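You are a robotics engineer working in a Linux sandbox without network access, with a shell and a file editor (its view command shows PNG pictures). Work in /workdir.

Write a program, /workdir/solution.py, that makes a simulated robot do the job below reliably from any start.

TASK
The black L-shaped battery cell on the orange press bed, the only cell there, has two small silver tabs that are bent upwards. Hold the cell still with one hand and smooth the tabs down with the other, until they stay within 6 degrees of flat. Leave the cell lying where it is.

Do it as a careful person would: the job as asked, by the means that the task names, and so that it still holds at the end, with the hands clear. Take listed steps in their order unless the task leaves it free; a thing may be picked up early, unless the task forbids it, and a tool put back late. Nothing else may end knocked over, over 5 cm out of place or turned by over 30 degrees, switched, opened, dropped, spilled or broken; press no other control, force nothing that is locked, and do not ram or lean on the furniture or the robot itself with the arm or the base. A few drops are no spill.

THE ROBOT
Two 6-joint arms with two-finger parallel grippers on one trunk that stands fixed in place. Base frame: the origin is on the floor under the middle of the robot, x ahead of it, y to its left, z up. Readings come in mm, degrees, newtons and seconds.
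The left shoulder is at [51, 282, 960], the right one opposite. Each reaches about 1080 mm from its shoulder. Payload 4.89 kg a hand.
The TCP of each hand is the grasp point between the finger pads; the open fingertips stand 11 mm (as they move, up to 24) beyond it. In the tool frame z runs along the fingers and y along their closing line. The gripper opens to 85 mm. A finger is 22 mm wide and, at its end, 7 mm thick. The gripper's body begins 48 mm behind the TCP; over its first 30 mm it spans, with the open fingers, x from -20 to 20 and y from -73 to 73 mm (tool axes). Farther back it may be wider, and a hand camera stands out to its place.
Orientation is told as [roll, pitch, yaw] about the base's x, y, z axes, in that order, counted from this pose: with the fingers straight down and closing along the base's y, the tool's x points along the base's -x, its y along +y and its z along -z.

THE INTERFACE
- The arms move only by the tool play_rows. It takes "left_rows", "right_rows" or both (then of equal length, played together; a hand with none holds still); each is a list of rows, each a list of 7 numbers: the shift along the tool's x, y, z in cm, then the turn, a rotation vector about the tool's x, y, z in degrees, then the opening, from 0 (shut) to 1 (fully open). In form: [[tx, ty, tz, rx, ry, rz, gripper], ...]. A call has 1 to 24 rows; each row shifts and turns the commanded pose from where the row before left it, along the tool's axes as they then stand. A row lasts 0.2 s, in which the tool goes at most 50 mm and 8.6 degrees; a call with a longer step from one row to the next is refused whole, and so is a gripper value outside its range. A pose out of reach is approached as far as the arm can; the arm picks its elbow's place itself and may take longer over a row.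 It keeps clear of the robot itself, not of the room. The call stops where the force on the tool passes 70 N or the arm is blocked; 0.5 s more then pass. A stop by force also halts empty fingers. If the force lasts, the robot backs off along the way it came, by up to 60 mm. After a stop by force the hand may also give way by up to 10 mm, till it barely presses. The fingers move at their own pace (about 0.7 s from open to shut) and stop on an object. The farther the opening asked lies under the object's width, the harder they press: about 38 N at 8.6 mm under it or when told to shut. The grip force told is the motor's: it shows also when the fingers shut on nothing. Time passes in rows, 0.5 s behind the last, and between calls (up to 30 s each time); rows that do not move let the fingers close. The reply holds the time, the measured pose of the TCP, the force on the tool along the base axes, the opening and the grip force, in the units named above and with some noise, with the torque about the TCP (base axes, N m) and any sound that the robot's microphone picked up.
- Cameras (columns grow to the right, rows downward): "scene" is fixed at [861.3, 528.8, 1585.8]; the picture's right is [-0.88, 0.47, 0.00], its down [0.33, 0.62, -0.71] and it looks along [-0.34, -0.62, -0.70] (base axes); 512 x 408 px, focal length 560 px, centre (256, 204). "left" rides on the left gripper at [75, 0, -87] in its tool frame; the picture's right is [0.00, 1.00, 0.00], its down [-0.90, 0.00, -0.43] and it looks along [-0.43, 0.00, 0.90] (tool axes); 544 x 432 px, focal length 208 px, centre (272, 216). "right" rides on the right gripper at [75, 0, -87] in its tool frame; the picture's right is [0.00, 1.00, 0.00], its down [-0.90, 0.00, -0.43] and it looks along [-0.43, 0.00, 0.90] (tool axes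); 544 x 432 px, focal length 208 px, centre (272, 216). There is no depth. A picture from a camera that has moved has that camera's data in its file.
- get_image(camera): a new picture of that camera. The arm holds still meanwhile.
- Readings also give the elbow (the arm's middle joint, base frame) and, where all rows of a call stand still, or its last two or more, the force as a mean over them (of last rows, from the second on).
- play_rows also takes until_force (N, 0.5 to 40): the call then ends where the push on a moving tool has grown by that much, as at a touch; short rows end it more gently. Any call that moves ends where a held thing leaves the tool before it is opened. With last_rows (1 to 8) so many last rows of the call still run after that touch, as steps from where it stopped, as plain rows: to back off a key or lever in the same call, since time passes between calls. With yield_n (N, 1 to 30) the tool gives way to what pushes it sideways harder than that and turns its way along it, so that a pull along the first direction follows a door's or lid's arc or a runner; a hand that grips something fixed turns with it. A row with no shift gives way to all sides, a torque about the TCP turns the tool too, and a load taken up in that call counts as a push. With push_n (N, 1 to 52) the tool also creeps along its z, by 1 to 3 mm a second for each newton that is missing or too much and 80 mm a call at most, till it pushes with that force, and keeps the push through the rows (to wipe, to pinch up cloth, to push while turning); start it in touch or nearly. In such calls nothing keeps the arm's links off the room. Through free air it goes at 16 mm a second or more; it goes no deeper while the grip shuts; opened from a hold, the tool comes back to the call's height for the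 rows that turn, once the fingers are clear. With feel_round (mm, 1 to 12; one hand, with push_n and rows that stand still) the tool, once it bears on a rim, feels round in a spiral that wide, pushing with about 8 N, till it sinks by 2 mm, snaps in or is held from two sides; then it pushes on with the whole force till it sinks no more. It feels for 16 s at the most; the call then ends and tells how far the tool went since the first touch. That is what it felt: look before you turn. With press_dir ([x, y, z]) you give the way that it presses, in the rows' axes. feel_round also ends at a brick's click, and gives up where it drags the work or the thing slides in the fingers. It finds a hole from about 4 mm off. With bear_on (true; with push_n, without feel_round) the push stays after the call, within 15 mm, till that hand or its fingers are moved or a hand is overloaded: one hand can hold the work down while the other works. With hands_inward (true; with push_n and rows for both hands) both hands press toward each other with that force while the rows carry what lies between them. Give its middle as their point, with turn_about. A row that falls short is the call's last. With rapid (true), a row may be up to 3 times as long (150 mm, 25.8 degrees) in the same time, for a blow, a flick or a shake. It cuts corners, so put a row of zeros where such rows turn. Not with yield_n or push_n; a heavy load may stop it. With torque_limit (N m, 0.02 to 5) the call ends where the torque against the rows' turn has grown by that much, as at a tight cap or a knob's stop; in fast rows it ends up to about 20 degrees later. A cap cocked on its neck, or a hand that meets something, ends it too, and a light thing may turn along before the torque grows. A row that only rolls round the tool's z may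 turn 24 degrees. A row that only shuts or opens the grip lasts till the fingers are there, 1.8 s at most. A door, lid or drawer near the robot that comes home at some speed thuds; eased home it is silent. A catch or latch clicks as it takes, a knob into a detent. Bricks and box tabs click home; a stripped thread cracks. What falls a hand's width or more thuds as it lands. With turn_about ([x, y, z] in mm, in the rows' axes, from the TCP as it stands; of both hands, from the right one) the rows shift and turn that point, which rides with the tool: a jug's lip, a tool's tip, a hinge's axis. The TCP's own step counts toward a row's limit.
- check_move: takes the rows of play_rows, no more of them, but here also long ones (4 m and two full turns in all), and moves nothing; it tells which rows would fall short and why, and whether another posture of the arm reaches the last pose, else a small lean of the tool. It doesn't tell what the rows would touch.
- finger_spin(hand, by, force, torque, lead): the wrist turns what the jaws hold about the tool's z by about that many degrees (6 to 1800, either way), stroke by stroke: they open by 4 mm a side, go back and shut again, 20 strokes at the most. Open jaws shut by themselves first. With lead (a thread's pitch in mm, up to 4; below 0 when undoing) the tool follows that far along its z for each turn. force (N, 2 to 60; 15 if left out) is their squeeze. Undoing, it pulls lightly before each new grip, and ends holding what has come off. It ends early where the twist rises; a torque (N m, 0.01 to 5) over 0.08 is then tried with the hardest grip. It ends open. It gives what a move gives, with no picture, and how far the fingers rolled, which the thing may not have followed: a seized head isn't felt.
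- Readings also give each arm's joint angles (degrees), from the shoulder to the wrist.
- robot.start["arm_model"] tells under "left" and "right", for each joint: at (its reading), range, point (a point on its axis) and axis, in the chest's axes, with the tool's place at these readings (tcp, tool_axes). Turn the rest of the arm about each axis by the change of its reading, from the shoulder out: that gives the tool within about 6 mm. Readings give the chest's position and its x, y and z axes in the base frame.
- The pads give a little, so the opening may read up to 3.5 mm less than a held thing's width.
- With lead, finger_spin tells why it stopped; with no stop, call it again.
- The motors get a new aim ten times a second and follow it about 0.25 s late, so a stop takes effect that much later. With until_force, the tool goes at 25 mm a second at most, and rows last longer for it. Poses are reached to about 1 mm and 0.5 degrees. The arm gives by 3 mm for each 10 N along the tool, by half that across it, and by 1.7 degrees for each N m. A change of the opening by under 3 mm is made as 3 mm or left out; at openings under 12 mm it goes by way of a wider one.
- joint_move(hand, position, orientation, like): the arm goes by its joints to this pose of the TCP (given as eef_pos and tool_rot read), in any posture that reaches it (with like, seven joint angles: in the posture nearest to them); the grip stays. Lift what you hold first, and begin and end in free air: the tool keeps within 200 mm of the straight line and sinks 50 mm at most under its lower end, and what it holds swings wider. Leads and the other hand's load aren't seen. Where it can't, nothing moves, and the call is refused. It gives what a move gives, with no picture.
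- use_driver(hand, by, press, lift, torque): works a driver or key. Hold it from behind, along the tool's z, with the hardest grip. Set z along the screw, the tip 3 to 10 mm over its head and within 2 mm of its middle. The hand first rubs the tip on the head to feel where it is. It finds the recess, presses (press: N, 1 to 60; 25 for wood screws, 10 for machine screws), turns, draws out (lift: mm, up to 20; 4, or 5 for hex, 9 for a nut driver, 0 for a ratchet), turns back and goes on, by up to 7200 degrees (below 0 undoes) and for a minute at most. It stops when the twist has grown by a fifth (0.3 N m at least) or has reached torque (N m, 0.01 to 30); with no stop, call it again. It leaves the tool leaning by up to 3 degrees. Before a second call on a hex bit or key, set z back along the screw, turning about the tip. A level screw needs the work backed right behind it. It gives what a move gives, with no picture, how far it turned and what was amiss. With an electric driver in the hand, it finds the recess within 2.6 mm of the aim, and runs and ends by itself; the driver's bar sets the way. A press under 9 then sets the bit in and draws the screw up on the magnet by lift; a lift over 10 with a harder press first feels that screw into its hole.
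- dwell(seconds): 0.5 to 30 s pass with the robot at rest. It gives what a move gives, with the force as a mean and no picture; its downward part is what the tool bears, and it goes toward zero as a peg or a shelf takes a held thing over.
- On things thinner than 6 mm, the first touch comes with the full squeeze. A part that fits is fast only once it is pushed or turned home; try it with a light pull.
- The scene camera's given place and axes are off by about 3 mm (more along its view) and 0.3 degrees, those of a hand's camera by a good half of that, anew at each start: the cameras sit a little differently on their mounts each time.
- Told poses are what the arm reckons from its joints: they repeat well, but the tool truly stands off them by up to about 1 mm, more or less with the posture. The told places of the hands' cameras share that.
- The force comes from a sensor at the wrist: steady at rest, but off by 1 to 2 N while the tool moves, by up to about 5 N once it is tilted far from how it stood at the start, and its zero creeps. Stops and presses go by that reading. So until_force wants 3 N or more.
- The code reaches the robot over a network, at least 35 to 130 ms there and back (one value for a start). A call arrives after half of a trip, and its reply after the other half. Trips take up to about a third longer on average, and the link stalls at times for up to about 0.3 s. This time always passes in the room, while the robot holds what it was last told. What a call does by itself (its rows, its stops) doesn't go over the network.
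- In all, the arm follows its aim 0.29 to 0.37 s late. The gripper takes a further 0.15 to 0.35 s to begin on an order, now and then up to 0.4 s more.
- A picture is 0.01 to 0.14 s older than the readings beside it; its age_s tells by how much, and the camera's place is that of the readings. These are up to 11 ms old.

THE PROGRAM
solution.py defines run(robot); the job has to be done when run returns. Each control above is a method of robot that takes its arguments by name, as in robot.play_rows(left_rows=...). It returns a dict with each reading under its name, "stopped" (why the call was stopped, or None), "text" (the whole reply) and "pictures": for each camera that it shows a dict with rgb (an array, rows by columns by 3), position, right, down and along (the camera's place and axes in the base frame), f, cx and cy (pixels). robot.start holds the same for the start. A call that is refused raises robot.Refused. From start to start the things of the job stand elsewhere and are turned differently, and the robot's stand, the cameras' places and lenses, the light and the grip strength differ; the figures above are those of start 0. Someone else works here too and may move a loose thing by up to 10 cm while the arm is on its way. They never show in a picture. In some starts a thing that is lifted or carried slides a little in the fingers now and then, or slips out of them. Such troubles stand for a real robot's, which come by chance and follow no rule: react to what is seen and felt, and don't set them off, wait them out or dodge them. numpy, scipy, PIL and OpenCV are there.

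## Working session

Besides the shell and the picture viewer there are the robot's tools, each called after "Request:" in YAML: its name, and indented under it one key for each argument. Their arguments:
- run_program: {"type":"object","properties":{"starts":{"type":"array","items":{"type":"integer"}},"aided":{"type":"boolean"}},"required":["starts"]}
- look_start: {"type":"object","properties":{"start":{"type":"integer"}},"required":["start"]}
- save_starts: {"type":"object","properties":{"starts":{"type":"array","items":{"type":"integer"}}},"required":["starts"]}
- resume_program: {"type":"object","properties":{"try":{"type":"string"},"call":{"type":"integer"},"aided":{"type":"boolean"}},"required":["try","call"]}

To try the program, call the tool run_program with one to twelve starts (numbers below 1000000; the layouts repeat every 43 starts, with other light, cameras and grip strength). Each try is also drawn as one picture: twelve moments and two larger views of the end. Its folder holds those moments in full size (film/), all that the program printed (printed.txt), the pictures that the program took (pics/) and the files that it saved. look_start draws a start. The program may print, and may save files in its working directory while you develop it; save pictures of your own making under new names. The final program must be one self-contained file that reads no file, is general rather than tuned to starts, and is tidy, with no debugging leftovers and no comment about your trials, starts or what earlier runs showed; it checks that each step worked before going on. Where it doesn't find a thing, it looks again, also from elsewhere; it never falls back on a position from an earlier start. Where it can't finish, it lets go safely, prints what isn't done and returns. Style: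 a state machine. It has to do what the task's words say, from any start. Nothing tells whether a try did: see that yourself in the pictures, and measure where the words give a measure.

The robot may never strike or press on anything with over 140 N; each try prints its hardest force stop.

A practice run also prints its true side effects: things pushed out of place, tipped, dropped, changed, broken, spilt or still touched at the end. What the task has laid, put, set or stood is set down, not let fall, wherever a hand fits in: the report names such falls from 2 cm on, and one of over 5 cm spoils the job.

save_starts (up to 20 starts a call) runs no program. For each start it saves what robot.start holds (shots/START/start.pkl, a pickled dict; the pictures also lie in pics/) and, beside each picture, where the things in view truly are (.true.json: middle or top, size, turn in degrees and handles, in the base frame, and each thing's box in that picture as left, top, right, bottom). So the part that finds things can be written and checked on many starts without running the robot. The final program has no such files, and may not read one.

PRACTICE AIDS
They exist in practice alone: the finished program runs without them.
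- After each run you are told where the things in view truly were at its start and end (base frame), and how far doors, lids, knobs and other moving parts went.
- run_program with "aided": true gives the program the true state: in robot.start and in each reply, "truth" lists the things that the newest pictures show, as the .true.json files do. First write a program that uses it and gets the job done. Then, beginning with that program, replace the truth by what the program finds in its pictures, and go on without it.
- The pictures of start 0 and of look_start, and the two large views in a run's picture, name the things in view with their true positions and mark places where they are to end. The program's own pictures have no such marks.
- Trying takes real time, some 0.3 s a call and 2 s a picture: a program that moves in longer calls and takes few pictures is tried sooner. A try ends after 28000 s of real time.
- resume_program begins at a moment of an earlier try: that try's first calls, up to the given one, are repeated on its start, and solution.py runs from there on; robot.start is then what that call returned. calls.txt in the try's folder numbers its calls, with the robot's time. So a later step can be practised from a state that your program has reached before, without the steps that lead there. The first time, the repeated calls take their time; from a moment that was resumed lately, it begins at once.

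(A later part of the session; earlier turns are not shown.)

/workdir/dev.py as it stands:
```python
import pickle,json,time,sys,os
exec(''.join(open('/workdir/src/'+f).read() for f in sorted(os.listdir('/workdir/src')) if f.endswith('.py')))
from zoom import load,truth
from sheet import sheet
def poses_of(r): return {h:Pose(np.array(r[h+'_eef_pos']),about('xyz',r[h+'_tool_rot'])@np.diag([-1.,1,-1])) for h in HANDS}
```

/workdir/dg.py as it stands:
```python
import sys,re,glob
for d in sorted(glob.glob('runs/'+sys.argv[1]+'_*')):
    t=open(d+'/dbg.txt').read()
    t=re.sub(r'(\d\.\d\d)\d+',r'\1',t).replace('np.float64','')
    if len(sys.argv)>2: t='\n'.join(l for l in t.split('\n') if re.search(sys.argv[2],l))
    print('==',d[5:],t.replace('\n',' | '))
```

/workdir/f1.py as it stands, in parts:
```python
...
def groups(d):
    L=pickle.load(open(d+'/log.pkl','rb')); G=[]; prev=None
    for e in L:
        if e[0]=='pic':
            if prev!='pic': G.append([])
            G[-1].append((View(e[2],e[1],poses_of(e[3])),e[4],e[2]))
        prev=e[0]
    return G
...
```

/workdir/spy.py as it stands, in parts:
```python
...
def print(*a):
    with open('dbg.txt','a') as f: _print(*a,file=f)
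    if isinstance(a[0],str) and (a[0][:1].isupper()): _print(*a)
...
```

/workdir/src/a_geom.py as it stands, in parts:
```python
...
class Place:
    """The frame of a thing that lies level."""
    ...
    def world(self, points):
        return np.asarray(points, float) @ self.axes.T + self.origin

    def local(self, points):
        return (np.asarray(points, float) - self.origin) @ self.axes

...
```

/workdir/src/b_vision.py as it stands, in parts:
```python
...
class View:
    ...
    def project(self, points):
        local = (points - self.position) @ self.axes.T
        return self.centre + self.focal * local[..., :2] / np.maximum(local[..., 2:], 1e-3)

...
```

```bash
cd /workdir; head -8 runs/017_start89/dbg.txt | cut -c1-120; python dg.py 017 'tab_angle' | cut -c1-200; python - <<'E'
from f1 import *
ims=[]
G=groups('runs/017_start94'); c=Place(746,-9,875,-73)
for k in (5,10,15):
    v,tr,p=G[k][0]; u=v.project(c.world([31,36,1]))
    M=np.array([[5,0,180-5*u[0]],[0,5,150-5*u[1]]]); ims.append(cv2.warpAffine(np.ascontiguousarray(p['rgb'][:,:,::-1]),M,(362,300),flags=cv2.INTER_CUBIC)); print((c.local(v.position)-[31,36,0]).round())
top=np.hstack(ims)
G=groups('runs/017_start89'); bot=np.hstack([cv2.resize(np.ascontiguousarray(x[2]['rgb'][:,:,::-1]),(362,288),interpolation=cv2.INTER_AREA) for x in G[1]])
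cv2.imwrite('v/a.png',np.vstack([top,bot]))
E
```

```text
search_bed ((774.0 -52.0 864.0 0.0), np.float32(3.843926))
agreeing_share 0.93
search_cell (757.6 -7.0 871.5 88.1)
agreeing_share 0.78
bare_share (np.float64(0.136), (756.8 -7.5 871.6 83.2))
SURVEY: the cell wasn't found on the bed
search_cell (757.1 -6.1 871.3 88.1)
agreeing_share 0.91
== 017_start87 tab_angle ((4.5), (37.98))
== 017_start88 tab_angle ((5.5), (47.46))
== 017_start89 tab_angle ((5.25), (45.95))
== 017_start92 tab_angle ((3.5), (28.19))
== 017_start94 tab_angle ((9.25), (52.60)) | tab_angle ((7.0), (51.24)) | tab_angle ((7.5), (45.08))
== 017_start96 tab_angle ((5.75), (42.16))
== 017_start97 tab_angle ((4.5), (45.90))
== 017_start98 tab_angle ((5.75), (52.67))
[-237. -126.  222.]
[-238. -128.  223.]
[-236. -128.  223.]
```

View /workdir/v/a.png

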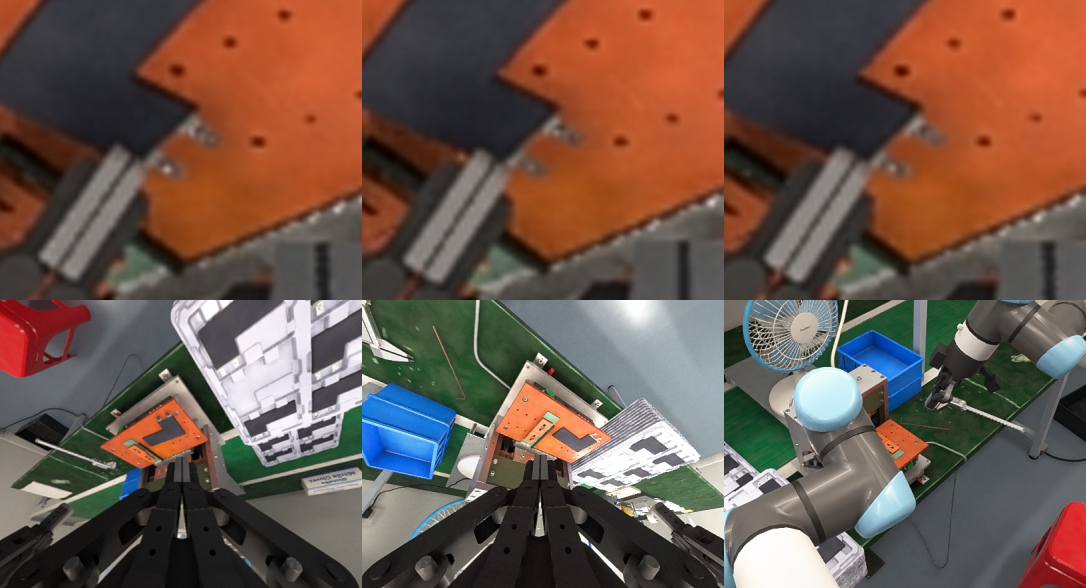

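```bash
cd /workdir; ls; wc -l src/*; cat mk.sh; cat src/a_geom.py src/b_vision.py
```

```text
beds.pkl
dev.py
dg.py
e1.py
e2.py
e3.py
e4.py
e5.py
e6.py
e7.py
e8.py
e9.py
f1.py
f2.py
f3.py
f4.py
f5.py
f6.py
insp_a.pkl
lib0.py
m1.py
m2.py
m3.py
m4.py
m5.py
mk.sh
o1.txt
o2.txt
pics
rect.py
runs
sheet.py
shots
solution.py
spy.py
src
start0
t1.py
t2.py
t3.py
t4.py
t5.py
tab.py
v
vl.py
zoom.py
  197 src/a_geom.py
  267 src/b_vision.py
  209 src/c_plan.py
  303 src/d_job.py
  976 total
#!/bin/bash
cd /workdir
cat src/a_geom.py > solution.py
for f in src/b_vision.py src/c_plan.py src/d_job.py; do echo >> solution.py; echo >> solution.py; cat $f >> solution.py; done
[ "$1" = spy ] && cat spy.py >> solution.py
python -c "import ast;ast.parse(open('solution.py').read())"
"""Smooth down the tabs of the L-shaped cell on the orange press bed.

One hand pins the cell to the bed with its shut fingertips. The other strokes
each tab from root to tip against the bed. Units are mm, degrees and newtons.
"""
import copy
import itertools
from dataclasses import dataclass
from enum import Enum, auto

import cv2
import numpy as np
from scipy.ndimage import map_coordinates
from scipy.spatial.transform import Rotation

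HANDS = ("left", "right")
CAMERAS = (*HANDS, "scene")
UP = np.array([0.0, 0.0, 1.0])

# The press in the bed's frame: origin in the middle of the bed's top, x toward the ram.
BED_HALF = np.array([67.5, 117.0])
BED_OUTLINE = BED_HALF * np.array([[-1, -1], [1, -1], [1, 1], [-1, 1]])
BED_THICKNESS = 8.0
FENCE = np.array([
    [[-25.0, -27.0, -5.0], [70.0, -21.5, 7.0]],            # bar
    [[-46.0, -58.0, -5.0], [70.0, -25.5, 3.0]],            # plate
    [[-31.0, -58.0, -5.0], [51.0, -31.0, 13.0]],           # clamps and screws
])
PRESS = np.array([
    [[77.0, -126.0, -150.0], [170.0, 126.0, 128.0]],       # frame and blade
    [[71.0, -110.0, 25.0], [80.0, 110.0, 104.0]],          # screw heads on its front
    [[88.0, -35.0, 120.0], [170.0, 70.0, 170.0]],          # air cylinder
    [[150.0, -2000.0, -500.0], [2000.0, 2000.0, 2000.0]],  # hose, fan, post and shelf
])

# The cell in its own frame: origin under the middle of its bounding box, tabs along y.
CELL_OUTLINE = np.array([[-49.0, -30.5], [49.0, -30.5], [49.0, 30.5],
                         [11.5, 30.5], [11.5, 5.5], [-49.0, 5.5]])
CELL_THICKNESS = 4.0
CELL_RIM = (0.2, 3.0)  # the heights of its outline's lower and upper edge
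TAB_X = (20.0, 42.0)
TAB_ROOT_Y, TAB_ROOT_Z, TAB_LENGTH, TAB_WIDTH = 30.5, 1.2, 13.5, 7.2

# The shut hand in the tool frame: the fingertips' end face, and covering balls (x, y, z, r).
TIP = np.array([11.0, 4.5, 23.7])
HAND_BALLS = np.array([
    [0, 0, 14, 14], [0, 0, 0, 17], [0, 0, -18, 21], [0, 0, -45, 26],
    [0, 20, -26, 18], [0, 33, -41, 20], [0, 46, -57, 21], [0, 20, -72, 28],
    [0, -20, -26, 18], [0, -33, -41, 20], [0, -46, -57, 21], [0, -20, -72, 28],
    [0, 0, -112, 44], [0, 0, -142, 43], [0, 0, -175, 43], [0, 0, -210, 43],
    [-42, 0, -100, 28], [52, 0, -113, 14], [79, 0, -95, 27]], float)
FINGER_BALLS, CAMERA_BALLS = 2, 2
CAMERA = np.array([75.0, 0.0, -87.0])


# ---------------------------------------------------------------- geometry

def unit(v):
    return np.asarray(v, float) / np.linalg.norm(v)


def about(axis, degrees):
    return Rotation.from_euler(axis, degrees, degrees=True).as_matrix()


def leaning(lean, azimuth, spin):
    """Tool axes with the wrist leaning toward an azimuth; at spin 0 the camera is on that side."""
    return about("z", azimuth) @ about("y", 180.0 + lean) @ about("z", 180.0 + spin)


def lowest_point(axes):
    """Where the tilted fingertips meet a level surface, from the TCP, along the base's axes."""
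    side = np.clip(-axes[2, :2] / 0.08, -1.0, 1.0)
    return axes @ (TIP * np.append(side, 1.0))


@dataclass(frozen=True)
class Pose:
    """A tool's place and axes."""
    at: np.ndarray
    axes: np.ndarray

    def shifted(self, by):
        return Pose(self.at + by, self.axes)

    def turn_to(self, other):
        return Rotation.from_matrix(self.axes.T @ other.axes).as_rotvec(degrees=True)

    def toward(self, other, share):
        turn = Rotation.from_rotvec(self.turn_to(other) * share, degrees=True).as_matrix()
        return Pose(self.at + share * (other.at - self.at), self.axes @ turn)

    @property
    def tip(self):
        return self.at + lowest_point(self.axes)


def tip_at(point, axes):
    return Pose(point - lowest_point(axes), axes)


@dataclass(frozen=True)
class Place:
    """The frame of a thing that lies level."""
    x: float
    y: float
    z: float
    yaw: float

    @property
    def origin(self):
        return np.array([self.x, self.y, self.z])

    @property
    def axes(self):
        c, s = np.cos(np.radians(self.yaw)), np.sin(np.radians(self.yaw))
        return np.array([[c, -s, 0.0], [s, c, 0.0], [0.0, 0.0, 1.0]])

    def world(self, points):
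        return np.asarray(points, float) @ self.axes.T + self.origin

    def local(self, points):
        return (np.asarray(points, float) - self.origin) @ self.axes

    def shifted(self, by):
        return Place(*(self.origin + by), self.yaw)

    def distance_to(self, other):
        """The largest level distance between matching corners of two placings of the cell."""
        corners = with_height(CELL_OUTLINE, 0.0)
        return np.linalg.norm((self.world(corners) - other.world(corners))[:, :2], axis=1).max()


def with_height(points, z):
    points = np.asarray(points, float)
    return np.concatenate([points, np.broadcast_to(z, points.shape[:-1])[..., None]], axis=-1)


def box_distance(points, boxes):
    """From each point to the nearest of the boxes; below zero inside one."""
    outside = np.array([np.maximum(low - points, points - high) for low, high in boxes])
    return (np.linalg.norm(np.maximum(outside, 0.0), axis=-1) + np.minimum(outside.max(-1), 0.0)).min(0)


def on_bed(bed, points, margin=0.0):
    return (np.abs(bed.local(points)[..., :2]) < BED_HALF - margin).all(-1)


class Arm:
    """One arm's kinematics, for many poses at once."""

    def __init__(self, start, hand):
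        model = start["arm_model"][hand]
        self.joints = [k for k, (low, high) in enumerate(model["range"]) if high > low]
        chest_axes, chest = np.array(start["chest axes"]), np.array(start["chest position"])
        self.rest, self.range = (np.array(model[k])[self.joints] for k in ("at", "range"))
        self.points = np.array(model["point"])[self.joints] @ chest_axes + chest
        self.axes = np.array([unit(model["axis"][k]) for k in self.joints]) @ chest_axes
        self.tcp = np.array(model["tcp"]) @ chest_axes + chest
        self.tool = (np.array(model["tool_axes"]) @ chest_axes).T

    def forward(self, angles):
        """The joints' points and axes, the TCP and the tool axes for each row of angles."""
        turn, shift = np.tile(np.eye(3), (len(angles), 1, 1)), np.zeros((len(angles), 3))
        points, axes = [], []
        for point, axis, change in zip(self.points, self.axes, (angles - self.rest).T):
            points.append(turn @ point + shift)
            axes.append(turn @ axis)
            turn = turn @ Rotation.from_rotvec(np.outer(change, axis), degrees=True).as_matrix()
            shift = points[-1] - turn @ point
        return np.stack(points, 1), np.stack(axes, 1), turn @ self.tcp + shift, turn @ self.tool

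    def solve(self, poses):
        """Which poses are in easy reach, and the balls that cover hand and forearm there."""
        at, tool = np.array([p.at for p in poses]), np.array([p.axes for p in poses])
        angles = np.tile(self.rest, (len(poses), 1))
        for _ in range(18):
            points, axes, tcp, reached = self.forward(angles)
            twist = Rotation.from_matrix(tool @ reached.transpose(0, 2, 1)).as_rotvec()
            error = np.hstack([(at - tcp) / 300.0, twist])
            jacobian = np.dstack([np.cross(axes, tcp[:, None] - points) / 300.0, axes])
            normal = jacobian @ jacobian.transpose(0, 2, 1) + 1e-3 * np.eye(len(self.rest))
            step = np.degrees(np.linalg.solve(normal, jacobian @ error[..., None])[..., 0])
            angles += step / np.maximum(1.0, np.abs(step).max(1, keepdims=True) / 20.0)
        room = np.minimum(angles - self.range[:, 0], self.range[:, 1] - angles).min(1)
        wrist_bend = np.linalg.norm(np.cross(axes[:, 3], axes[:, 5]), axis=1)
        easy = (np.abs(error).max(1) < 3e-3) & (room > 10.0) & (wrist_bend > 0.3)
        hand = at[:, None] + HAND_BALLS[:, :3] @ tool.transpose(0, 2, 1)
        elbow, wrist1, wrist2 = points[:, 2], points[:, 3], points[:, 4]
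        wrist3 = at - 242.0 * tool[:, :, 2]
        links = np.stack([wrist3, (wrist2 + wrist3) / 2, wrist2, (wrist1 + wrist2) / 2, wrist1,
                          0.8 * wrist1 + 0.2 * elbow, 0.6 * wrist1 + 0.4 * elbow], 1)
        return easy, np.concatenate([hand, links], 1)


BALL_RADII = np.append(HAND_BALLS[:, 3], [62.0, 50.0, 62.0, 50.0, 62.0, 50.0, 50.0])


# ---------------------------------------------------------------- vision

ORANGE_BLEED = 0.25  # pixels by which the bright orange spreads over its edges


class View:
    """A picture, its camera, and the hands that may hide things in it."""

    def __init__(self, picture, camera, poses):
        self.camera, self.position = camera, np.array(picture["position"], float)
        self.axes = np.array([picture[k] for k in ("right", "down", "along")], float)
        self.focal, self.centre = picture["f"], np.array([picture["cx"], picture["cy"]]) - 0.5
        red, green, blue = np.moveaxis(picture["rgb"].astype(np.float32), -1, 0)
        self.warmth, self.greenness = red - blue, green - (red + blue) / 2
        scale = red + 10.0
        self.orange = (np.clip(((red - green) / scale - 0.17) / 0.1, 0, 1)
                       * np.clip(((green - blue) / scale - 0.02) / 0.05, 0, 1)
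                       * np.clip((red - 45.0) / 30.0, 0, 1))
        self.balls = []
        for hand, pose in poses.items():
            balls = HAND_BALLS[:-CAMERA_BALLS] if hand == camera else HAND_BALLS
            self.balls += [(pose.at + pose.axes @ ball[:3], ball[3]) for ball in balls]

    def remounted(self, error):
        """This view with its camera shifted along and turned about its own axes."""
        view = copy.copy(self)
        view.position = self.position + error[:3] @ self.axes
        view.axes = Rotation.from_rotvec(-error[3:], degrees=True).as_matrix() @ self.axes
        return view

    def project(self, points):
        local = (points - self.position) @ self.axes.T
        return self.centre + self.focal * local[..., :2] / np.maximum(local[..., 2:], 1e-3)

    def shows(self, points):
        pixels = self.project(points)
        shown = ((pixels > 4) & (pixels < np.array(self.warmth.shape[::-1]) - 5)).all(-1)
        rays = points - self.position
        length = np.linalg.norm(rays, axis=-1)
        for centre, radius in self.balls:
            offset = centre - self.position
            along = rays @ offset / length
            shown &= (along < 0) | (along > length) | (offset @ offset - along ** 2 > radius ** 2)
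        return shown

    @staticmethod
    def sample(image, pixels):
        return map_coordinates(image, [pixels[..., 1], pixels[..., 0]], order=1)

    def orange_at(self, points):
        """How orange the points look, and whether they can be seen."""
        shown = self.shows(points)
        return self.sample(self.orange, self.project(points)) * shown, shown


def level_grid(xs, ys, z):
    return with_height(np.stack(np.meshgrid(xs, ys, indexing="ij"), -1), z)


def stencil(outline, yaw, step, ring):
    """Masks of a turned outline and of a ring round it, on a level grid."""
    reach = int(np.ceil((np.linalg.norm(outline, axis=1).max() + ring) / step))
    corners = (outline @ about("z", yaw)[:2, :2].T)[:, ::-1] / step + reach
    inside = np.zeros((2 * reach + 1,) * 2, np.uint8)
    cv2.fillPoly(inside, [np.round(corners * 16).astype(np.int32)], 1, shift=4)
    grown = cv2.dilate(inside, np.ones((2 * int(round(ring / step)) + 1,) * 2, np.uint8))
    return inside.astype(np.float32), (grown - inside).astype(np.float32)


def correlate(image, kernel):
    return cv2.filter2D(image.astype(np.float32), -1, kernel, borderType=cv2.BORDER_CONSTANT)


def search_bed(views):
    """Roughly where an orange plate of the bed's size lies, and how well the views agree on it."""
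    step = 8.0
    xs, ys = np.arange(150.0, 1250.0, step), np.arange(-700.0, 700.0, step)
    kernels = {}
    for yaw in (-24.0, -12.0, 0.0, 12.0, 24.0):
        inside, ring = stencil(BED_OUTLINE, yaw, step, 32.0)
        kernels[yaw] = (inside - ring) / inside.sum()
    best = (-np.inf, None)
    for z in np.arange(660.0, 1020.0, 12.0):
        grid = level_grid(xs, ys, z)
        maps = [view.sample(view.orange, view.project(grid)) for view in views]
        for yaw, kernel in kernels.items():
            scores = np.array([np.maximum(correlate(m, kernel), 0.0) for m in maps])
            agreement = np.sqrt(scores).sum(0) ** 2 - scores.sum(0)
            i, j = np.unravel_index(agreement.argmax(), agreement.shape)
            if agreement[i, j] > best[0]:
                best = (agreement[i, j], Place(xs[i], ys[j], z, yaw))
    return best[1], best[0]


def search_cell(views, bed):
    """Roughly where an L of the cell's size covers the bed's orange."""
    step = 2.0
    xs, ys = (np.arange(-half - 30.0, half + 30.0, step) for half in BED_HALF)
    grid = level_grid(xs, ys, CELL_THICKNESS / 2)
    points = bed.world(grid)
    orange, shown = (sum(layers) for layers in zip(*(view.orange_at(points) for view in views)))
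    telling = on_bed(bed, points, 2.0) & (box_distance(grid, FENCE) > 2.0) & (shown > 0)
    covered = (1.0 - 2.0 * orange / np.maximum(shown, 1)) * telling
    best = (-np.inf, None)
    for yaw in np.arange(0.0, 360.0, 4.0):
        inside, ring = stencil(CELL_OUTLINE, yaw, step, 8.0)
        score = correlate(covered, (inside - ring) / (inside + ring).sum())
        i, j = np.unravel_index(score.argmax(), score.shape)
        if score[i, j] > best[0]:
            best = (score[i, j], Place(*bed.world([xs[i], ys[j], 0.0]), bed.yaw + yaw))
    return best[1]


def outline_samples(outline, spacing, skip):
    """Points along a counter-clockwise outline, clear of its corners, with outward normals."""
    points, normals = [], []
    for a, b in zip(outline, np.roll(outline, -1, 0)):
        length, along = np.linalg.norm(b - a), unit(b - a)
        for s in np.linspace(skip, length - skip, max(2, int((length - 2 * skip) / spacing) + 1)):
            points.append(a + s * along)
            normals.append([along[1], -along[0], 0.0])
    return np.array(points), np.array(normals)


def find_edges(view, points, normals, reach):
    """Near each point, the edge where the picture turns orange along the normal.

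    Gives the edges' pixels, their normals in the picture and which ones were found.
    """
    pixels = view.project(points)
    along = view.project(points + np.cross(UP, normals)) - pixels
    across = along[:, ::-1] * [1, -1] / np.linalg.norm(along, axis=1, keepdims=True)
    across *= np.sign(((view.project(points + normals) - pixels) * across).sum(1))[:, None]
    offsets = np.arange(-reach - 2.0, reach + 2.01, 0.25)
    lines = pixels[:, None] + offsets[:, None] * across[:, None]
    profile = view.sample(view.warmth, lines)
    rise = profile[:, 8:] - profile[:, :-8]
    peak = np.clip(rise.argmax(1), 4, rise.shape[1] - 5)
    rows = np.arange(len(points))
    window = peak[:, None] + np.arange(-4, 5)
    weight = np.maximum(rise[rows[:, None], window] - 0.6 * rise[rows, peak, None], 1e-6)
    offset = (weight * offsets[window + 4]).sum(1) / weight.sum(1) + ORANGE_BLEED
    orange_beyond = view.sample(view.orange, pixels + (offset + 2.0)[:, None] * across) > 0.4
    found = (rise[rows, peak] > 22.0) & (peak == rise.argmax(1)) & orange_beyond
    return pixels + offset[:, None] * across, across, found


def slab_silhouette(view, place, samples, bottom, top):
    """A flat thing's outline as a camera sees it: the lower edge of near sides, else the upper."""
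    points, normals = samples
    near = ((place.local(view.position)[:2] - points) * normals[:, :2]).sum(1) > 0
    return place.world(with_height(points, np.where(near, bottom, top))), normals @ place.axes.T


BED_SAMPLES = outline_samples(BED_OUTLINE, 5.0, 6.0)
CELL_SAMPLES = outline_samples(CELL_OUTLINE, 2.0, 3.0)
CLEAR_OF_TABS = ((CELL_SAMPLES[0][:, 1] < TAB_ROOT_Y - 1.0)
                 | (np.abs(CELL_SAMPLES[0][:, :1] - TAB_X).min(1) > TAB_WIDTH / 2 + 2.0))


def bed_edges(view, scene):
    points, normals = slab_silhouette(view, scene.bed, BED_SAMPLES, -BED_THICKNESS, 0.0)
    return points, -normals, np.ones(len(points), bool)


def cell_edges(view, scene):
    points, normals = slab_silhouette(view, scene.cell, CELL_SAMPLES, *CELL_RIM)
    return points, normals, CLEAR_OF_TABS & on_bed(scene.bed, points + 4.0 * normals)


@dataclass(frozen=True)
class Scene:
    """The places of bed and cell, and how far each camera sits off its told mount."""
    values: np.ndarray

    @staticmethod
    def around(bed):
        return Scene(np.concatenate([bed.origin, [bed.yaw], np.zeros(3 + 6 * len(CAMERAS))]))

    def with_cell(self, cell):
        return Scene(np.concatenate([self.values[:4], [cell.x, cell.y, cell.yaw], self.values[7:]]))

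    @property
    def bed(self):
        return Place(*self.values[:4])

    @property
    def cell(self):
        return Place(*self.values[[4, 5, 2, 6]])

    def corrected(self, view):
        return view.remounted(self.values[7:].reshape(-1, 6)[CAMERAS.index(view.camera)])


SCENE_SPREAD = np.array([30.0, 30.0, 30.0, 10.0, 20.0, 20.0, 10.0]
                        + 2 * [1.0, 1.0, 2.0, 0.12, 0.12, 0.12] + [2.0, 2.0, 4.0, 0.2, 0.2, 0.2])
EDGE_NOISE = 1.5


def fit_scene(scene, sightings, reaches):
    """Fit the scene to sightings, each a view and the edges that it should show.

    Gives the scene and, for each sighting, how many edge points agree with it and how many are in view.
    """
    values = scene.values
    expected = np.concatenate([values[:7], np.zeros(len(values) - 7)])
    for reach in reaches:
        matches = []
        for view, edges in sightings:
            view = Scene(values).corrected(view)
            points, normals, usable = edges(view, Scene(values))
            pixels, across, found = find_edges(view, points, normals, reach)
            usable = usable & view.shows(points)
            matches.append((pixels, across, usable & found, usable.sum()))

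        def misses(trial):
            views = [trial.corrected(view) for view, _ in sightings]
            return [((view.project(edges(view, trial)[0]) - pixels) * across).sum(1)[use]
                    for view, (_, edges), (pixels, across, use, _) in zip(views, sightings, matches)]

        miss = np.concatenate(misses(Scene(values)))
        slopes = np.array([np.concatenate(misses(Scene(values + nudge))) - miss
                           for nudge in 1e-4 * np.eye(len(values))]) / 1e-4
        change = np.zeros(len(values))
        for _ in range(8):
            weighted = slopes / (1.0 + ((miss + change @ slopes) * 4.0 / reach) ** 2) / EDGE_NOISE ** 2
            change = -np.linalg.solve(weighted @ slopes.T + np.diag(SCENE_SPREAD ** -2),
                                      weighted @ miss + (values - expected) / SCENE_SPREAD ** 2)
        values = values + change
    counts = [((np.abs(miss) < 1.0).sum(), match[3]) for miss, match in zip(misses(Scene(values)), matches)]
    return Scene(values), np.array(counts)


def agreeing_share(counts):
    agreeing, in_view = counts.sum(0)
    return agreeing / max(in_view, 60)


def bare_share(views, scene):
    """The share of the cell's top that looks more like the bed than like the cell."""
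    inside, ring = stencil(CELL_OUTLINE, 0.0, 2.0, 10.0)
    inside = cv2.erode(inside, np.ones((5, 5), np.uint8))
    top, around = (scene.cell.world(with_height(2.0 * (np.argwhere(mask) - len(mask) // 2), CELL_RIM[1]))
                   for mask in (inside, ring))
    around, bare = around[on_bed(scene.bed, around)], []
    for view in views:
        cell, bed = (view.sample(view.warmth, view.project(points[view.shows(points)])) for points in (top, around))
        if len(cell) and len(bed):
            bare += list(cell > (np.percentile(cell, 20) + np.percentile(bed, 80)) / 2)
    return np.mean(bare) if bare else 1.0


def tab_angle(view, cell):
    """The rise at which the tabs' side edges best match a picture, and their contrast there."""
    rises, slips = np.arange(-6.0, 26.0, 0.25), np.arange(-1.0, 1.01, 0.1)
    sides = [x + side * TAB_WIDTH / 2 for x in TAB_X for side in (-1.0, 1.0)]
    rise, slip, along, across = np.meshgrid(np.radians(rises), slips, np.arange(3.0, 12.1, 0.75), sides,
                                            indexing="ij")

    def colour(beside):
        pixels = view.project(cell.world(np.stack([across + slip + beside, TAB_ROOT_Y + along * np.cos(rise),
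                                                   TAB_ROOT_Z + along * np.sin(rise)], -1)))
        return np.array([view.sample(image, pixels) for image in (view.warmth, view.greenness)])

    contrast = np.linalg.norm(colour(0.9) - colour(-0.9), axis=0).mean((2, 3)) * (1.0 - 0.04 * slips ** 2)
    return rises[contrast.max(1).argmax()], contrast.max()
```

```bash
cd /workdir; cat src/c_plan.py; cat src/d_job.py
```

```text
# ---------------------------------------------------------------- planning

OUTWARD = {"left": 1.0, "right": -1.0}
HOVER, LIFT = 25.0, 10.0
HOLD_POINTS = ((31.0, 0.0), (31.0, -18.0), (10.0, -19.0), (10.0, -6.0), (-14.0, -19.0),
               (-14.0, -6.0), (-37.0, -19.0), (-37.0, -6.0))
# How far along a tab a stroke may go, with what each choice costs; 0 leaves that tab out.
STROKE_ENDS = {TAB_LENGTH - 1.0: 0.0, TAB_LENGTH - 3.5: 1.5, 0.0: 7.0}
PARTINGS = np.array([about("z", azimuth) @ about("y", tilt)[:, 0]
                     for azimuth in range(0, 360, 12) for tilt in (-36, -24, -12, 0, 12, 24, 36)])


@dataclass(frozen=True)
class Plan:
    """Which hand does what, how each is turned, and where on the cell it touches."""
    holder: str
    hold_axes: np.ndarray
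    hold_point: tuple
    smoother: str
    smooth_axes: np.ndarray
    strokes: tuple  # for each: the tab's x, and from where to where along the tab

    def hold_pose(self, cell, height):
        return tip_at(cell.world([*self.hold_point, CELL_THICKNESS + height]), self.hold_axes)

    def stroke_pose(self, cell, across, along, height):
        return tip_at(cell.world([across, TAB_ROOT_Y + along, height]), self.smooth_axes)

    def hover_poses(self, cell):
        across, start, _ = self.strokes[0]
        return {self.holder: self.hold_pose(cell, HOVER),
                self.smoother: self.stroke_pose(cell, across, start, HOVER)}


def standoff(bed, poses):
    """The poses drawn up, apart and back from the press."""
    return {hand: pose.shifted(bed.axes @ [-40.0, 45.0 * OUTWARD[hand], 80.0])
            for hand, pose in poses.items()}


def survey_poses(bed):
    return {hand: tip_at(bed.world([-90.0, 25.0 + 125.0 * side, 150.0]),
                         leaning(25.0, bed.yaw + 180.0 - 35.0 * side, 0.0))
            for hand, side in OUTWARD.items()}


def room_gap(bed, balls):
    """The least gap from each set of balls, those of the fingers aside, to press, fence and bed."""
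    local = bed.local(balls)
    distance = np.minimum(box_distance(local, [*PRESS, *FENCE]), local[..., 2])
    return (distance - BALL_RADII)[..., FINGER_BALLS:].min(-1)


def hand_gap(one, other):
    """The least gap between matching sets of balls."""
    distance = np.linalg.norm(one[..., None, :] - other[..., None, :, :], axis=-1)
    return (distance - BALL_RADII - BALL_RADII[:, None]).min((-1, -2))


def finger_points(axes):
    """Points on the edges of the shut fingers, from their lowest point, along the base's axes."""
    corners = TIP[:2] * np.array([[-1, -1], [1, -1], [1, 1], [-1, 1]])
    rim = np.concatenate([np.linspace(a, b, 12) for a, b in zip(corners, np.roll(corners, 1, 0))])
    flanks = [with_height(corners * [1.0, min(1.0 + back / 9.0, 1.8)], TIP[2] - back)
              for back in (1.0, 2.0, 3.5, 5.0, 7.0, 14.0, 24.0, 34.0)]
    return np.concatenate([with_height(rim, TIP[2]), *flanks]) @ axes.T - lowest_point(axes)


def shortfall(gap, wanted):
    return np.maximum(1.0 - gap / wanted, 0.0) ** 2


def cheapest(costs, count):
    order = np.argsort(costs)[:count]
    return order[np.isfinite(costs[order])]


class Turnings:
    """The ways one hand can be turned near a point, leaning off the press and the other hand."""

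    def __init__(self, arm, hand, bed, point):
        axes = np.array([leaning(lean, bed.yaw + 180.0 - swing * OUTWARD[hand], spin)
                         for lean, swing, spin in itertools.product(
                             range(15, 52, 6), range(-15, 106, 15), range(-135, 136, 15))])
        easy, balls = arm.solve([tip_at(point, a) for a in axes])
        self.hand, self.bed, self.axes, self.balls = hand, bed, axes[easy], balls[easy] - point
        self.fingers = np.array([finger_points(a) for a in self.axes])
        self.extent = (self.balls @ PARTINGS.T + BALL_RADII[:, None]).max(1).astype(np.float32)
        self.back_extent = (BALL_RADII[:, None] - self.balls @ PARTINGS.T).max(1).astype(np.float32)
        camera_forward = 1.0 + self.axes[:, :, 0] @ bed.axes[:, 0]
        self.awkward = (3.0 * (1.0 + self.axes[:, 2, 2]) + 0.3 * camera_forward
                        + 10.0 * np.maximum(np.abs(self.axes[:, 2, 1]) - 0.45, 0.0))

    def nearness(self, point):
        """A cost for how near each turning comes to press and fence with its tip at the point."""
        finger_gap = box_distance(self.bed.local(self.fingers + point), [*PRESS, *FENCE]).min(1)
        gap = room_gap(self.bed, self.balls + point)
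        cost = 6.0 * shortfall(gap, 20.0) + 6.0 * shortfall(finger_gap, 10.0)
        return np.where((gap > 4.0) & (finger_gap > 2.5), cost, np.inf)


def rate_strokes(cell, turnings):
    """For each turning of the smoothing hand: its cost, and its strokes."""
    # A stroke begins as near the root as the fingers can come without resting on the cell.
    fingers = turnings.fingers @ cell.axes
    low, touching = fingers[..., 2] < CELL_THICKNESS - 0.5, fingers[..., 2] < 0.3
    starts = np.maximum(2.0 - np.where(low, fingers[..., 1], np.inf).min(1), 4.0)
    width = (np.where(touching, fingers[..., 0], -np.inf).max(1)
             - np.where(touching, fingers[..., 0], np.inf).min(1))
    cost, ends = turnings.awkward + 0.25 * starts + 1.5 * shortfall(width, 8.0), []
    for x in TAB_X:
        def nearness(along, heights):
            return np.max([turnings.nearness(cell.world([x, TAB_ROOT_Y + along, h])) for h in heights], 0)

        way_in = nearness(6.0, (0.0, LIFT))
        options = [np.where(starts < end - 3.0, np.maximum(way_in, nearness(end, (0.0, LIFT))), np.inf) / 2
                   + price if end else np.full(len(starts), price) for end, price in STROKE_ENDS.items()]
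        cost = cost + np.min(options, 0)
        ends.append(np.array(list(STROKE_ENDS))[np.argmin(options, 0)])
    # The tab farther from the press comes first, since the hand hovers over it.
    order = np.argsort(turnings.bed.local(cell.world([[x, TAB_ROOT_Y, 0.0] for x in TAB_X]))[:, 0])
    strokes = [tuple((TAB_X[k], start, pair[k]) for k in order if pair[k])
               for start, pair in zip(starts, zip(*ends))]
    return np.where(np.any(ends, 0), cost, np.inf), strokes


def rated_plans(bed, cell, holds, smooths):
    """The workable plans with these turnings of the two hands, each with its cost."""
    stroke_cost, strokes = rate_strokes(cell, smooths)
    able = cheapest(stroke_cost, 400)
    way = cell.world([[x, TAB_ROOT_Y + along, height] for x in TAB_X
                      for along, height in ((4.0, 0.0), (TAB_LENGTH, 0.0), (5.0, HOVER))])
    rated = []
    for hold_point in HOLD_POINTS:
        point = cell.world([*hold_point, CELL_THICKNESS])
        # Held in line with the tabs, the cell resists the stroke's drag best.
        hold_cost = holds.awkward + holds.nearness(point) + abs(hold_point[0] - np.mean(TAB_X)) / 30.0
        fitting = cheapest(hold_cost, 700)
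        if not (on_bed(bed, point, 8.0) and len(fitting) and len(able)):
            continue
        # Pairs of turnings are sifted by the widest slab that fits between the hands.
        space = ((way - point) @ PARTINGS.T).min(0).astype(np.float32) - holds.extent[fitting]
        slab = np.array([(space - smooths.back_extent[k]).max(1) for k in able])
        cost = stroke_cost[able, None] + hold_cost[fitting]
        sifted = cheapest((cost + 10.0 * shortfall(slab, 25.0)).ravel(), 150)
        for i, j in zip(*np.unravel_index(sifted, cost.shape)):
            gap = hand_gap(holds.balls[fitting[j]] + point, smooths.balls[able[i]] + way[:, None]).min()
            if gap > 10.0:
                rated.append((cost[i, j] + 10.0 * shortfall(gap, 35.0),
                              Plan(holds.hand, holds.axes[fitting[j]], hold_point,
                                   smooths.hand, smooths.axes[able[i]], strokes[able[i]])))
    return rated


def way_is_clear(arms, bed, stations):
    """Whether both hands can go straight from station to station."""
    balls = []
    for hand in HANDS:
        poses = [a[hand].toward(b[hand], share) for a, b in zip(stations, stations[1:])
                 for share in np.linspace(0.0, 1.0, 9)]
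        easy, way = arms[hand].solve(poses)
        fingers = bed.local([finger_points(pose.axes) + pose.tip for pose in poses])
        if not easy.all() or room_gap(bed, way).min() < 3.0 or box_distance(fingers, PRESS).min() < 2.0:
            return False
        balls.append(way)
    return hand_gap(*balls).min() > 8.0


def choose_plan(arms, bed, cell):
    """The best plan whose way in is clear, or None."""
    turnings = [Turnings(arms[hand], hand, bed, cell.origin) for hand in HANDS]
    rated = [option for pair in itertools.permutations(turnings) for option in rated_plans(bed, cell, *pair)]
    for _, plan in sorted(rated, key=lambda option: option[0])[:150]:
        hover = plan.hover_poses(cell)
        if way_is_clear(arms, bed, [survey_poses(bed), standoff(bed, hover), hover]):
            return plan
    return None


def inspection_way(arms, bed, cell):
    """A hand, and the stations that bring its camera to see the tabs from the side."""
    middle = cell.world([np.mean(TAB_X), TAB_ROOT_Y + TAB_LENGTH / 2, 0.0])
    waiting, rated = survey_poses(bed), []
    for hand in HANDS:
        turnings = Turnings(arms[hand], hand, bed, middle)
        for back in (0.0, 30.0):
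            point = middle + bed.axes @ [-back, 0.0, HOVER]
            cameras = np.array([tip_at(point, axes).at + axes @ CAMERA for axes in turnings.axes])
            rays = (cameras - middle) @ cell.axes
            skew = np.abs(rays[:, 0]) / np.linalg.norm(rays, axis=1) / np.hypot(rays[:, 0], rays[:, 2])
            grazing = shortfall(rays[:, 2] / np.linalg.norm(rays, axis=1), 0.6)
            cost = turnings.nearness(point) + 0.3 * turnings.awkward + 30.0 * grazing - 1000.0 * skew
            rated += [(cost[k], {**waiting, hand: tip_at(point, turnings.axes[k])}, hand)
                      for k in cheapest(cost, 20)]
    for _, poses, hand in sorted(rated, key=lambda option: option[0]):
        way = [{**waiting, hand: standoff(bed, poses)[hand]}, poses]
        if way_is_clear(arms, bed, [waiting, *way]):
            return hand, way
    return None, []


def shift_off_fence(bed, cell, least_gap):
    """The shortest shift that frees the tabs, if they come nearer to the fence than the least gap."""
    tabs = cell.world([[x + side * TAB_WIDTH / 2, TAB_ROOT_Y + along, 0.0] for x in TAB_X
                       for side in (-1.0, 1.0) for along in np.linspace(0.0, TAB_LENGTH, 7)])
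    shifts = [bed.axes @ about("z", azimuth)[:, 0] * length
              for length in np.arange(0.0, 25.0, 0.5) for azimuth in range(0, 360, 45)]
    gaps = box_distance(bed.local(tabs + np.array(shifts)[:, None]), FENCE).min(1)
    return shifts[0 if gaps[0] > least_gap else np.argmax(gaps > least_gap + 1.5)]
# ---------------------------------------------------------------- motion

TOUCH_FORCE = 4.0


class Trouble(Exception):
    """A step didn't work."""


class Hands:
    """The two shut hands, moved by poses in the base frame."""

    def __init__(self, robot):
        self.robot, self.reading = robot, robot.start
        self.unloaded = dict.fromkeys(HANDS, 0.0)

    def pose(self, hand):
        axes = about("xyz", self.reading[f"{hand}_tool_rot"]) @ np.diag([-1.0, 1.0, -1.0])
        return Pose(np.array(self.reading[f"{hand}_eef_pos"], float), axes)

    def load(self, hand):
        """How hard a hand presses down."""
        return self.reading[f"{hand}_force"][2] - self.unloaded[hand]

    def views(self, cameras):
        poses = {hand: self.pose(hand) for hand in HANDS}
        return [View(self.robot.get_image(camera=camera)["pictures"][camera], camera, poses)
                for camera in cameras]

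    def rows(self, hand, goal, count):
        start = self.pose(hand)
        step, turn = (goal.at - start.at) / count / 10.0, start.turn_to(goal) / count
        return [[*(step @ start.toward(goal, k / count).axes).tolist(), *turn.tolist(), 0.0]
                for k in range(count)]

    def play(self, goals, step, **options):
        """Go straight to the goals by at most step mm a row; gives why it stopped, or None."""
        count = int(np.ceil(max(max(np.linalg.norm(goal.at - self.pose(hand).at) / step,
                                    np.linalg.norm(self.pose(hand).turn_to(goal)) / 7.0, 1.0)
                                for hand, goal in goals.items())))
        rows = {f"{hand}_rows": self.rows(hand, goal, count) for hand, goal in goals.items()}
        for first in range(0, count, 24):
            self.reading = self.robot.play_rows(
                **{name: some[first:first + 24] for name, some in rows.items()}, **options)
            if self.reading["stopped"]:
                return self.reading["stopped"]
        return None

    def move(self, goals, step):
        """Go through free air, and check the arrival."""
        for _ in range(3):
            stopped = self.play(goals, step)
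            if stopped:
                raise Trouble(f"a move was stopped: {stopped}")
            if all(np.linalg.norm(goal.at - self.pose(hand).at) < 1.5
                   and np.linalg.norm(self.pose(hand).turn_to(goal)) < 1.5 for hand, goal in goals.items()):
                return
        raise Trouble("a hand didn't reach its pose")

    def touch(self, hand, depth):
        """Sink from free air until the fingertips meet something."""
        self.reading = self.robot.dwell(seconds=0.5)
        self.unloaded[hand] = self.reading[f"{hand}_force"][2]
        if not self.play({hand: self.pose(hand).shifted(-depth * UP)}, 1.2, until_force=TOUCH_FORCE):
            raise Trouble(f"the {hand} hand felt nothing under it")

    def press(self, hand, force, slide=np.zeros(3), **options):
        """Build up a downward force, keep it while sliding, and let it settle."""
        pose = self.pose(hand)
        rest = self.rows(hand, pose, 3)
        rows = rest + self.rows(hand, pose.shifted(slide), 8) + rest
        self.reading = self.robot.play_rows(**{f"{hand}_rows": rows}, press_dir=(-UP @ pose.axes).tolist(),
                                            push_n=max(force + self.unloaded[hand], 1.0), **options)
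        if self.reading["stopped"]:
            raise Trouble(f"a press was stopped: {self.reading['stopped']}")


# ---------------------------------------------------------------- the job

FLAT = 6.0
HOLD_FORCE = 12.0
MOST_SURVEYS = 9
# Where the hands look for the bed from: x, y off the middle, z, lean, and swing to the side.
LOOKOUTS = ((400.0, 220.0, 1150.0, 30.0, 0.0), (400.0, 260.0, 1250.0, 20.0, 25.0),
            (400.0, 220.0, 1250.0, 35.0, -30.0), (330.0, 220.0, 1200.0, 5.0, 0.0))
# Shifts of the survey poses, for looking for the cell again from elsewhere.
SURVEY_SHIFTS = ((0.0, 0.0, 0.0), (30.0, -70.0, 50.0), (-40.0, 50.0, 20.0))


@dataclass(frozen=True)
class Round:
    """How one go at the tabs is made: the stroke's force and sideways aim, and the gap to the fence."""
    force: float
    aside: float
    fence_gap: float


ROUNDS = (Round(4.0, 0.0, -0.5), Round(6.0, 2.0, 1.0), Round(6.0, -2.0, 2.5))


class State(Enum):
    FIND_BED = auto()
    SURVEY = auto()
    APPROACH = auto()
    HOLD = auto()
    MAKE_ROOM = auto()
    SMOOTH = auto()
    INSPECT = auto()
    DONE = auto()
    GIVE_UP = auto()


def lookout_poses(x, y, z, lean, swing):
    return {hand: Pose(np.array([x, y * side, z]), leaning(lean, 180.0 - swing * side, 0.0))
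            for hand, side in OUTWARD.items()}


class Job:
    """Each state's method does its step, checks it, and gives the next state."""

    def __init__(self, robot):
        self.hands, self.refused = Hands(robot), robot.Refused
        self.arms = {hand: Arm(robot.start, hand) for hand in HANDS}
        self.scene = self.plan = self.bed_level = None
        self.bed_views = []
        self.way_in = []  # the stations that the hands went through beyond the survey poses
        self.lookouts, self.rounds = list(LOOKOUTS), list(ROUNDS)
        self.surveys = self.misses = 0
        self.report = ""

    def run(self):
        steps = {State.FIND_BED: self.find_bed, State.SURVEY: self.survey, State.APPROACH: self.approach,
                 State.HOLD: self.hold, State.MAKE_ROOM: self.make_room, State.SMOOTH: self.smooth,
                 State.INSPECT: self.inspect}
        state = State.FIND_BED
        while state in steps:
            try:
                state = steps[state]()
            except (Trouble, self.refused) as trouble:
                self.report = str(trouble)
                print(f"{state.name}: {trouble}")
                state = State.SURVEY if self.scene else State.FIND_BED
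        try:
            self.withdraw()
        except (Trouble, self.refused) as trouble:
            print(f"Not done: drawing the hands back, as {trouble}.")
        print(f"Done: {self.report}." if state is State.DONE else f"Not done: flattening the tabs, as {self.report}.")

    # The states.

    def find_bed(self):
        """Look for the bed from the next lookout."""
        if not self.lookouts:
            return State.GIVE_UP
        self.scene = None
        self.hands.move(lookout_poses(*self.lookouts.pop(0)), 30.0)
        self.bed_views = self.hands.views(CAMERAS)
        rough, agreement = search_bed(self.bed_views)
        scene, counts = fit_scene(Scene.around(rough), self.bed_sightings(), (16, 10, 5, 3, 2))
        if agreement < 0.5 or agreeing_share(counts) < 0.35:
            raise Trouble("the orange bed wasn't found")
        self.scene = scene
        return State.SURVEY

    def survey(self):
        """Measure the bed and the cell from close by, and plan both hands' work."""
        self.surveys += 1
        if self.surveys > MOST_SURVEYS or not self.rounds:
            return State.GIVE_UP
        self.withdraw()
        if self.misses == len(SURVEY_SHIFTS):
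            self.misses = 0
            return State.FIND_BED
        if self.misses:
            shift = self.scene.bed.axes @ SURVEY_SHIFTS[self.misses]
            self.advance({hand: self.hands.pose(hand).shifted(shift) for hand in HANDS}, 30.0)
        self.misses += 1
        views = self.hands.views(CAMERAS)
        self.scene, _ = fit_scene(self.scene, self.bed_sightings(views), (8, 4, 2))
        rough = search_cell([self.scene.corrected(view) for view in views], self.scene.bed)
        self.measure(views, rough, 12.0, "the cell wasn't found on the bed")
        self.misses = 0
        self.plan = choose_plan(self.arms, self.scene.bed, self.scene.cell.shifted(self.shift_needed()))
        if self.plan is None:
            self.report = "there is no room for both hands at the cell"
            return State.GIVE_UP
        self.withdraw()
        return State.APPROACH

    def approach(self):
        """Bring both hands over the cell, making sure on the way that it still lies there."""
        self.advance(standoff(self.scene.bed, self.plan.hover_poses(self.scene.cell)), 30.0)
        self.confirm(self.scene.cell)
        self.advance(self.plan.hover_poses(self.scene.cell), 15.0)
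        self.confirm(self.scene.cell)
        return State.HOLD

    def hold(self):
        """Pin the cell to the bed."""
        holder, cell = self.plan.holder, self.scene.cell
        self.hands.move({holder: self.plan.hold_pose(cell, 6.0)}, 8.0)
        self.hands.touch(holder, 14.0)
        self.bed_level = self.hands.pose(holder).tip[2] - CELL_THICKNESS
        if abs(self.bed_level - cell.z) > 4.0:
            raise Trouble("the holding hand didn't meet the cell's top")
        self.hands.press(holder, HOLD_FORCE, bear_on=True)
        self.check_hold()
        self.confirm(cell)
        return State.MAKE_ROOM if self.shift_needed().any() else State.SMOOTH

    def make_room(self):
        """A tab that lies over the fence can't go flat: ease the cell just far enough off it."""
        shift = self.shift_needed()
        print(f"A tab lies over the fence; easing the cell off it by {np.linalg.norm(shift):.0f} mm.")
        self.hands.press(self.plan.holder, HOLD_FORCE, shift, bear_on=True)
        self.check_hold()
        self.confirm(self.scene.cell.shifted(shift))
        return State.SMOOTH

    def smooth(self):
        """Stroke each tab from root to tip against the bed."""
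        smoother, cell, manner = self.plan.smoother, self.scene.cell, self.rounds.pop(0)
        heights = []
        for across, start, end in self.plan.strokes:
            for height in (LIFT, 6.0):
                self.hands.move({smoother: self.plan.stroke_pose(cell, across + manner.aside, start, height)}, 8.0)
            self.hands.touch(smoother, 14.0)
            self.hands.press(smoother, manner.force, (end - start) * cell.axes[:, 1])
            heights.append(self.hands.pose(smoother).tip[2] - self.bed_level)
            self.lift(smoother)
            self.check_hold()
        if min(heights) > CELL_THICKNESS - 0.5:
            raise Trouble("the strokes didn't get down to the bed")
        return State.INSPECT

    def inspect(self):
        """Let go, and see from the side whether the tabs stay flat."""
        self.withdraw()
        hand, way = inspection_way(self.arms, self.scene.bed, self.scene.cell)
        for poses in way:
            self.advance(poses, 20.0)
        views = self.confirm(self.scene.cell)
        angle, contrast = max((tab_angle(view, self.scene.cell) for view in views if hand in (view.camera, None)),
                              key=lambda measured: measured[1])
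        if contrast < 8.0:
            raise Trouble("the tabs couldn't be seen well enough to tell")
        if angle > FLAT:
            raise Trouble(f"the tabs still rise by {angle:.1f} degrees")
        self.report = f"the tabs stay at {angle:.1f} degrees"
        return State.DONE

    # Looking.

    def bed_sightings(self, views=()):
        return [(view, bed_edges) for view in (*self.bed_views, *views)]

    def measure(self, views, expected, tolerance, complaint):
        """Fit bed and cell to new views, and check that the cell lies about where it is expected."""
        sightings = self.bed_sightings(views) + [(view, cell_edges) for view in views]
        scene, counts = fit_scene(self.scene.with_cell(expected), sightings, (6, 3, 2, 2))
        corrected = [scene.corrected(view) for view in views]
        if (agreeing_share(counts[-len(views):]) < 0.5 or bare_share(corrected, scene) > 0.08
                or scene.cell.distance_to(expected) > tolerance):
            raise Trouble(complaint)
        self.scene, self.bed_views = scene, (self.bed_views + views)[-12:]
        return corrected

    def confirm(self, expected):
        return self.measure(self.hands.views(HANDS), expected, 6.0, "the cell is no longer where it was")

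    def shift_needed(self):
        return shift_off_fence(self.scene.bed, self.scene.cell, self.rounds[0].fence_gap)

    # Moving and feeling.

    def check_hold(self):
        if self.hands.load(self.plan.holder) < HOLD_FORCE / 2:
            raise Trouble("the holding hand lost its pressure on the cell")

    def advance(self, poses, step):
        self.way_in.append({hand: self.hands.pose(hand) for hand in HANDS})
        self.hands.move(poses, step)

    def lift(self, hand):
        """Raise a hand straight up, if it is down at the cell."""
        if self.hands.pose(hand).tip[2] < self.scene.bed.z + LIFT:
            self.hands.play({hand: self.hands.pose(hand).shifted((LIFT + 4.0) * UP)}, 5.0)

    def withdraw(self):
        """Lift off, the smoothing hand first, and go back the way the hands came."""
        if self.scene is None:
            return
        if self.plan:
            self.lift(self.plan.smoother)
            self.lift(self.plan.holder)
        while self.way_in:
            self.hands.move(self.way_in[-1], 20.0)
            self.way_in.pop()
        self.hands.move(survey_poses(self.scene.bed), 30.0)


def run(robot):
    Job(robot).run()
```

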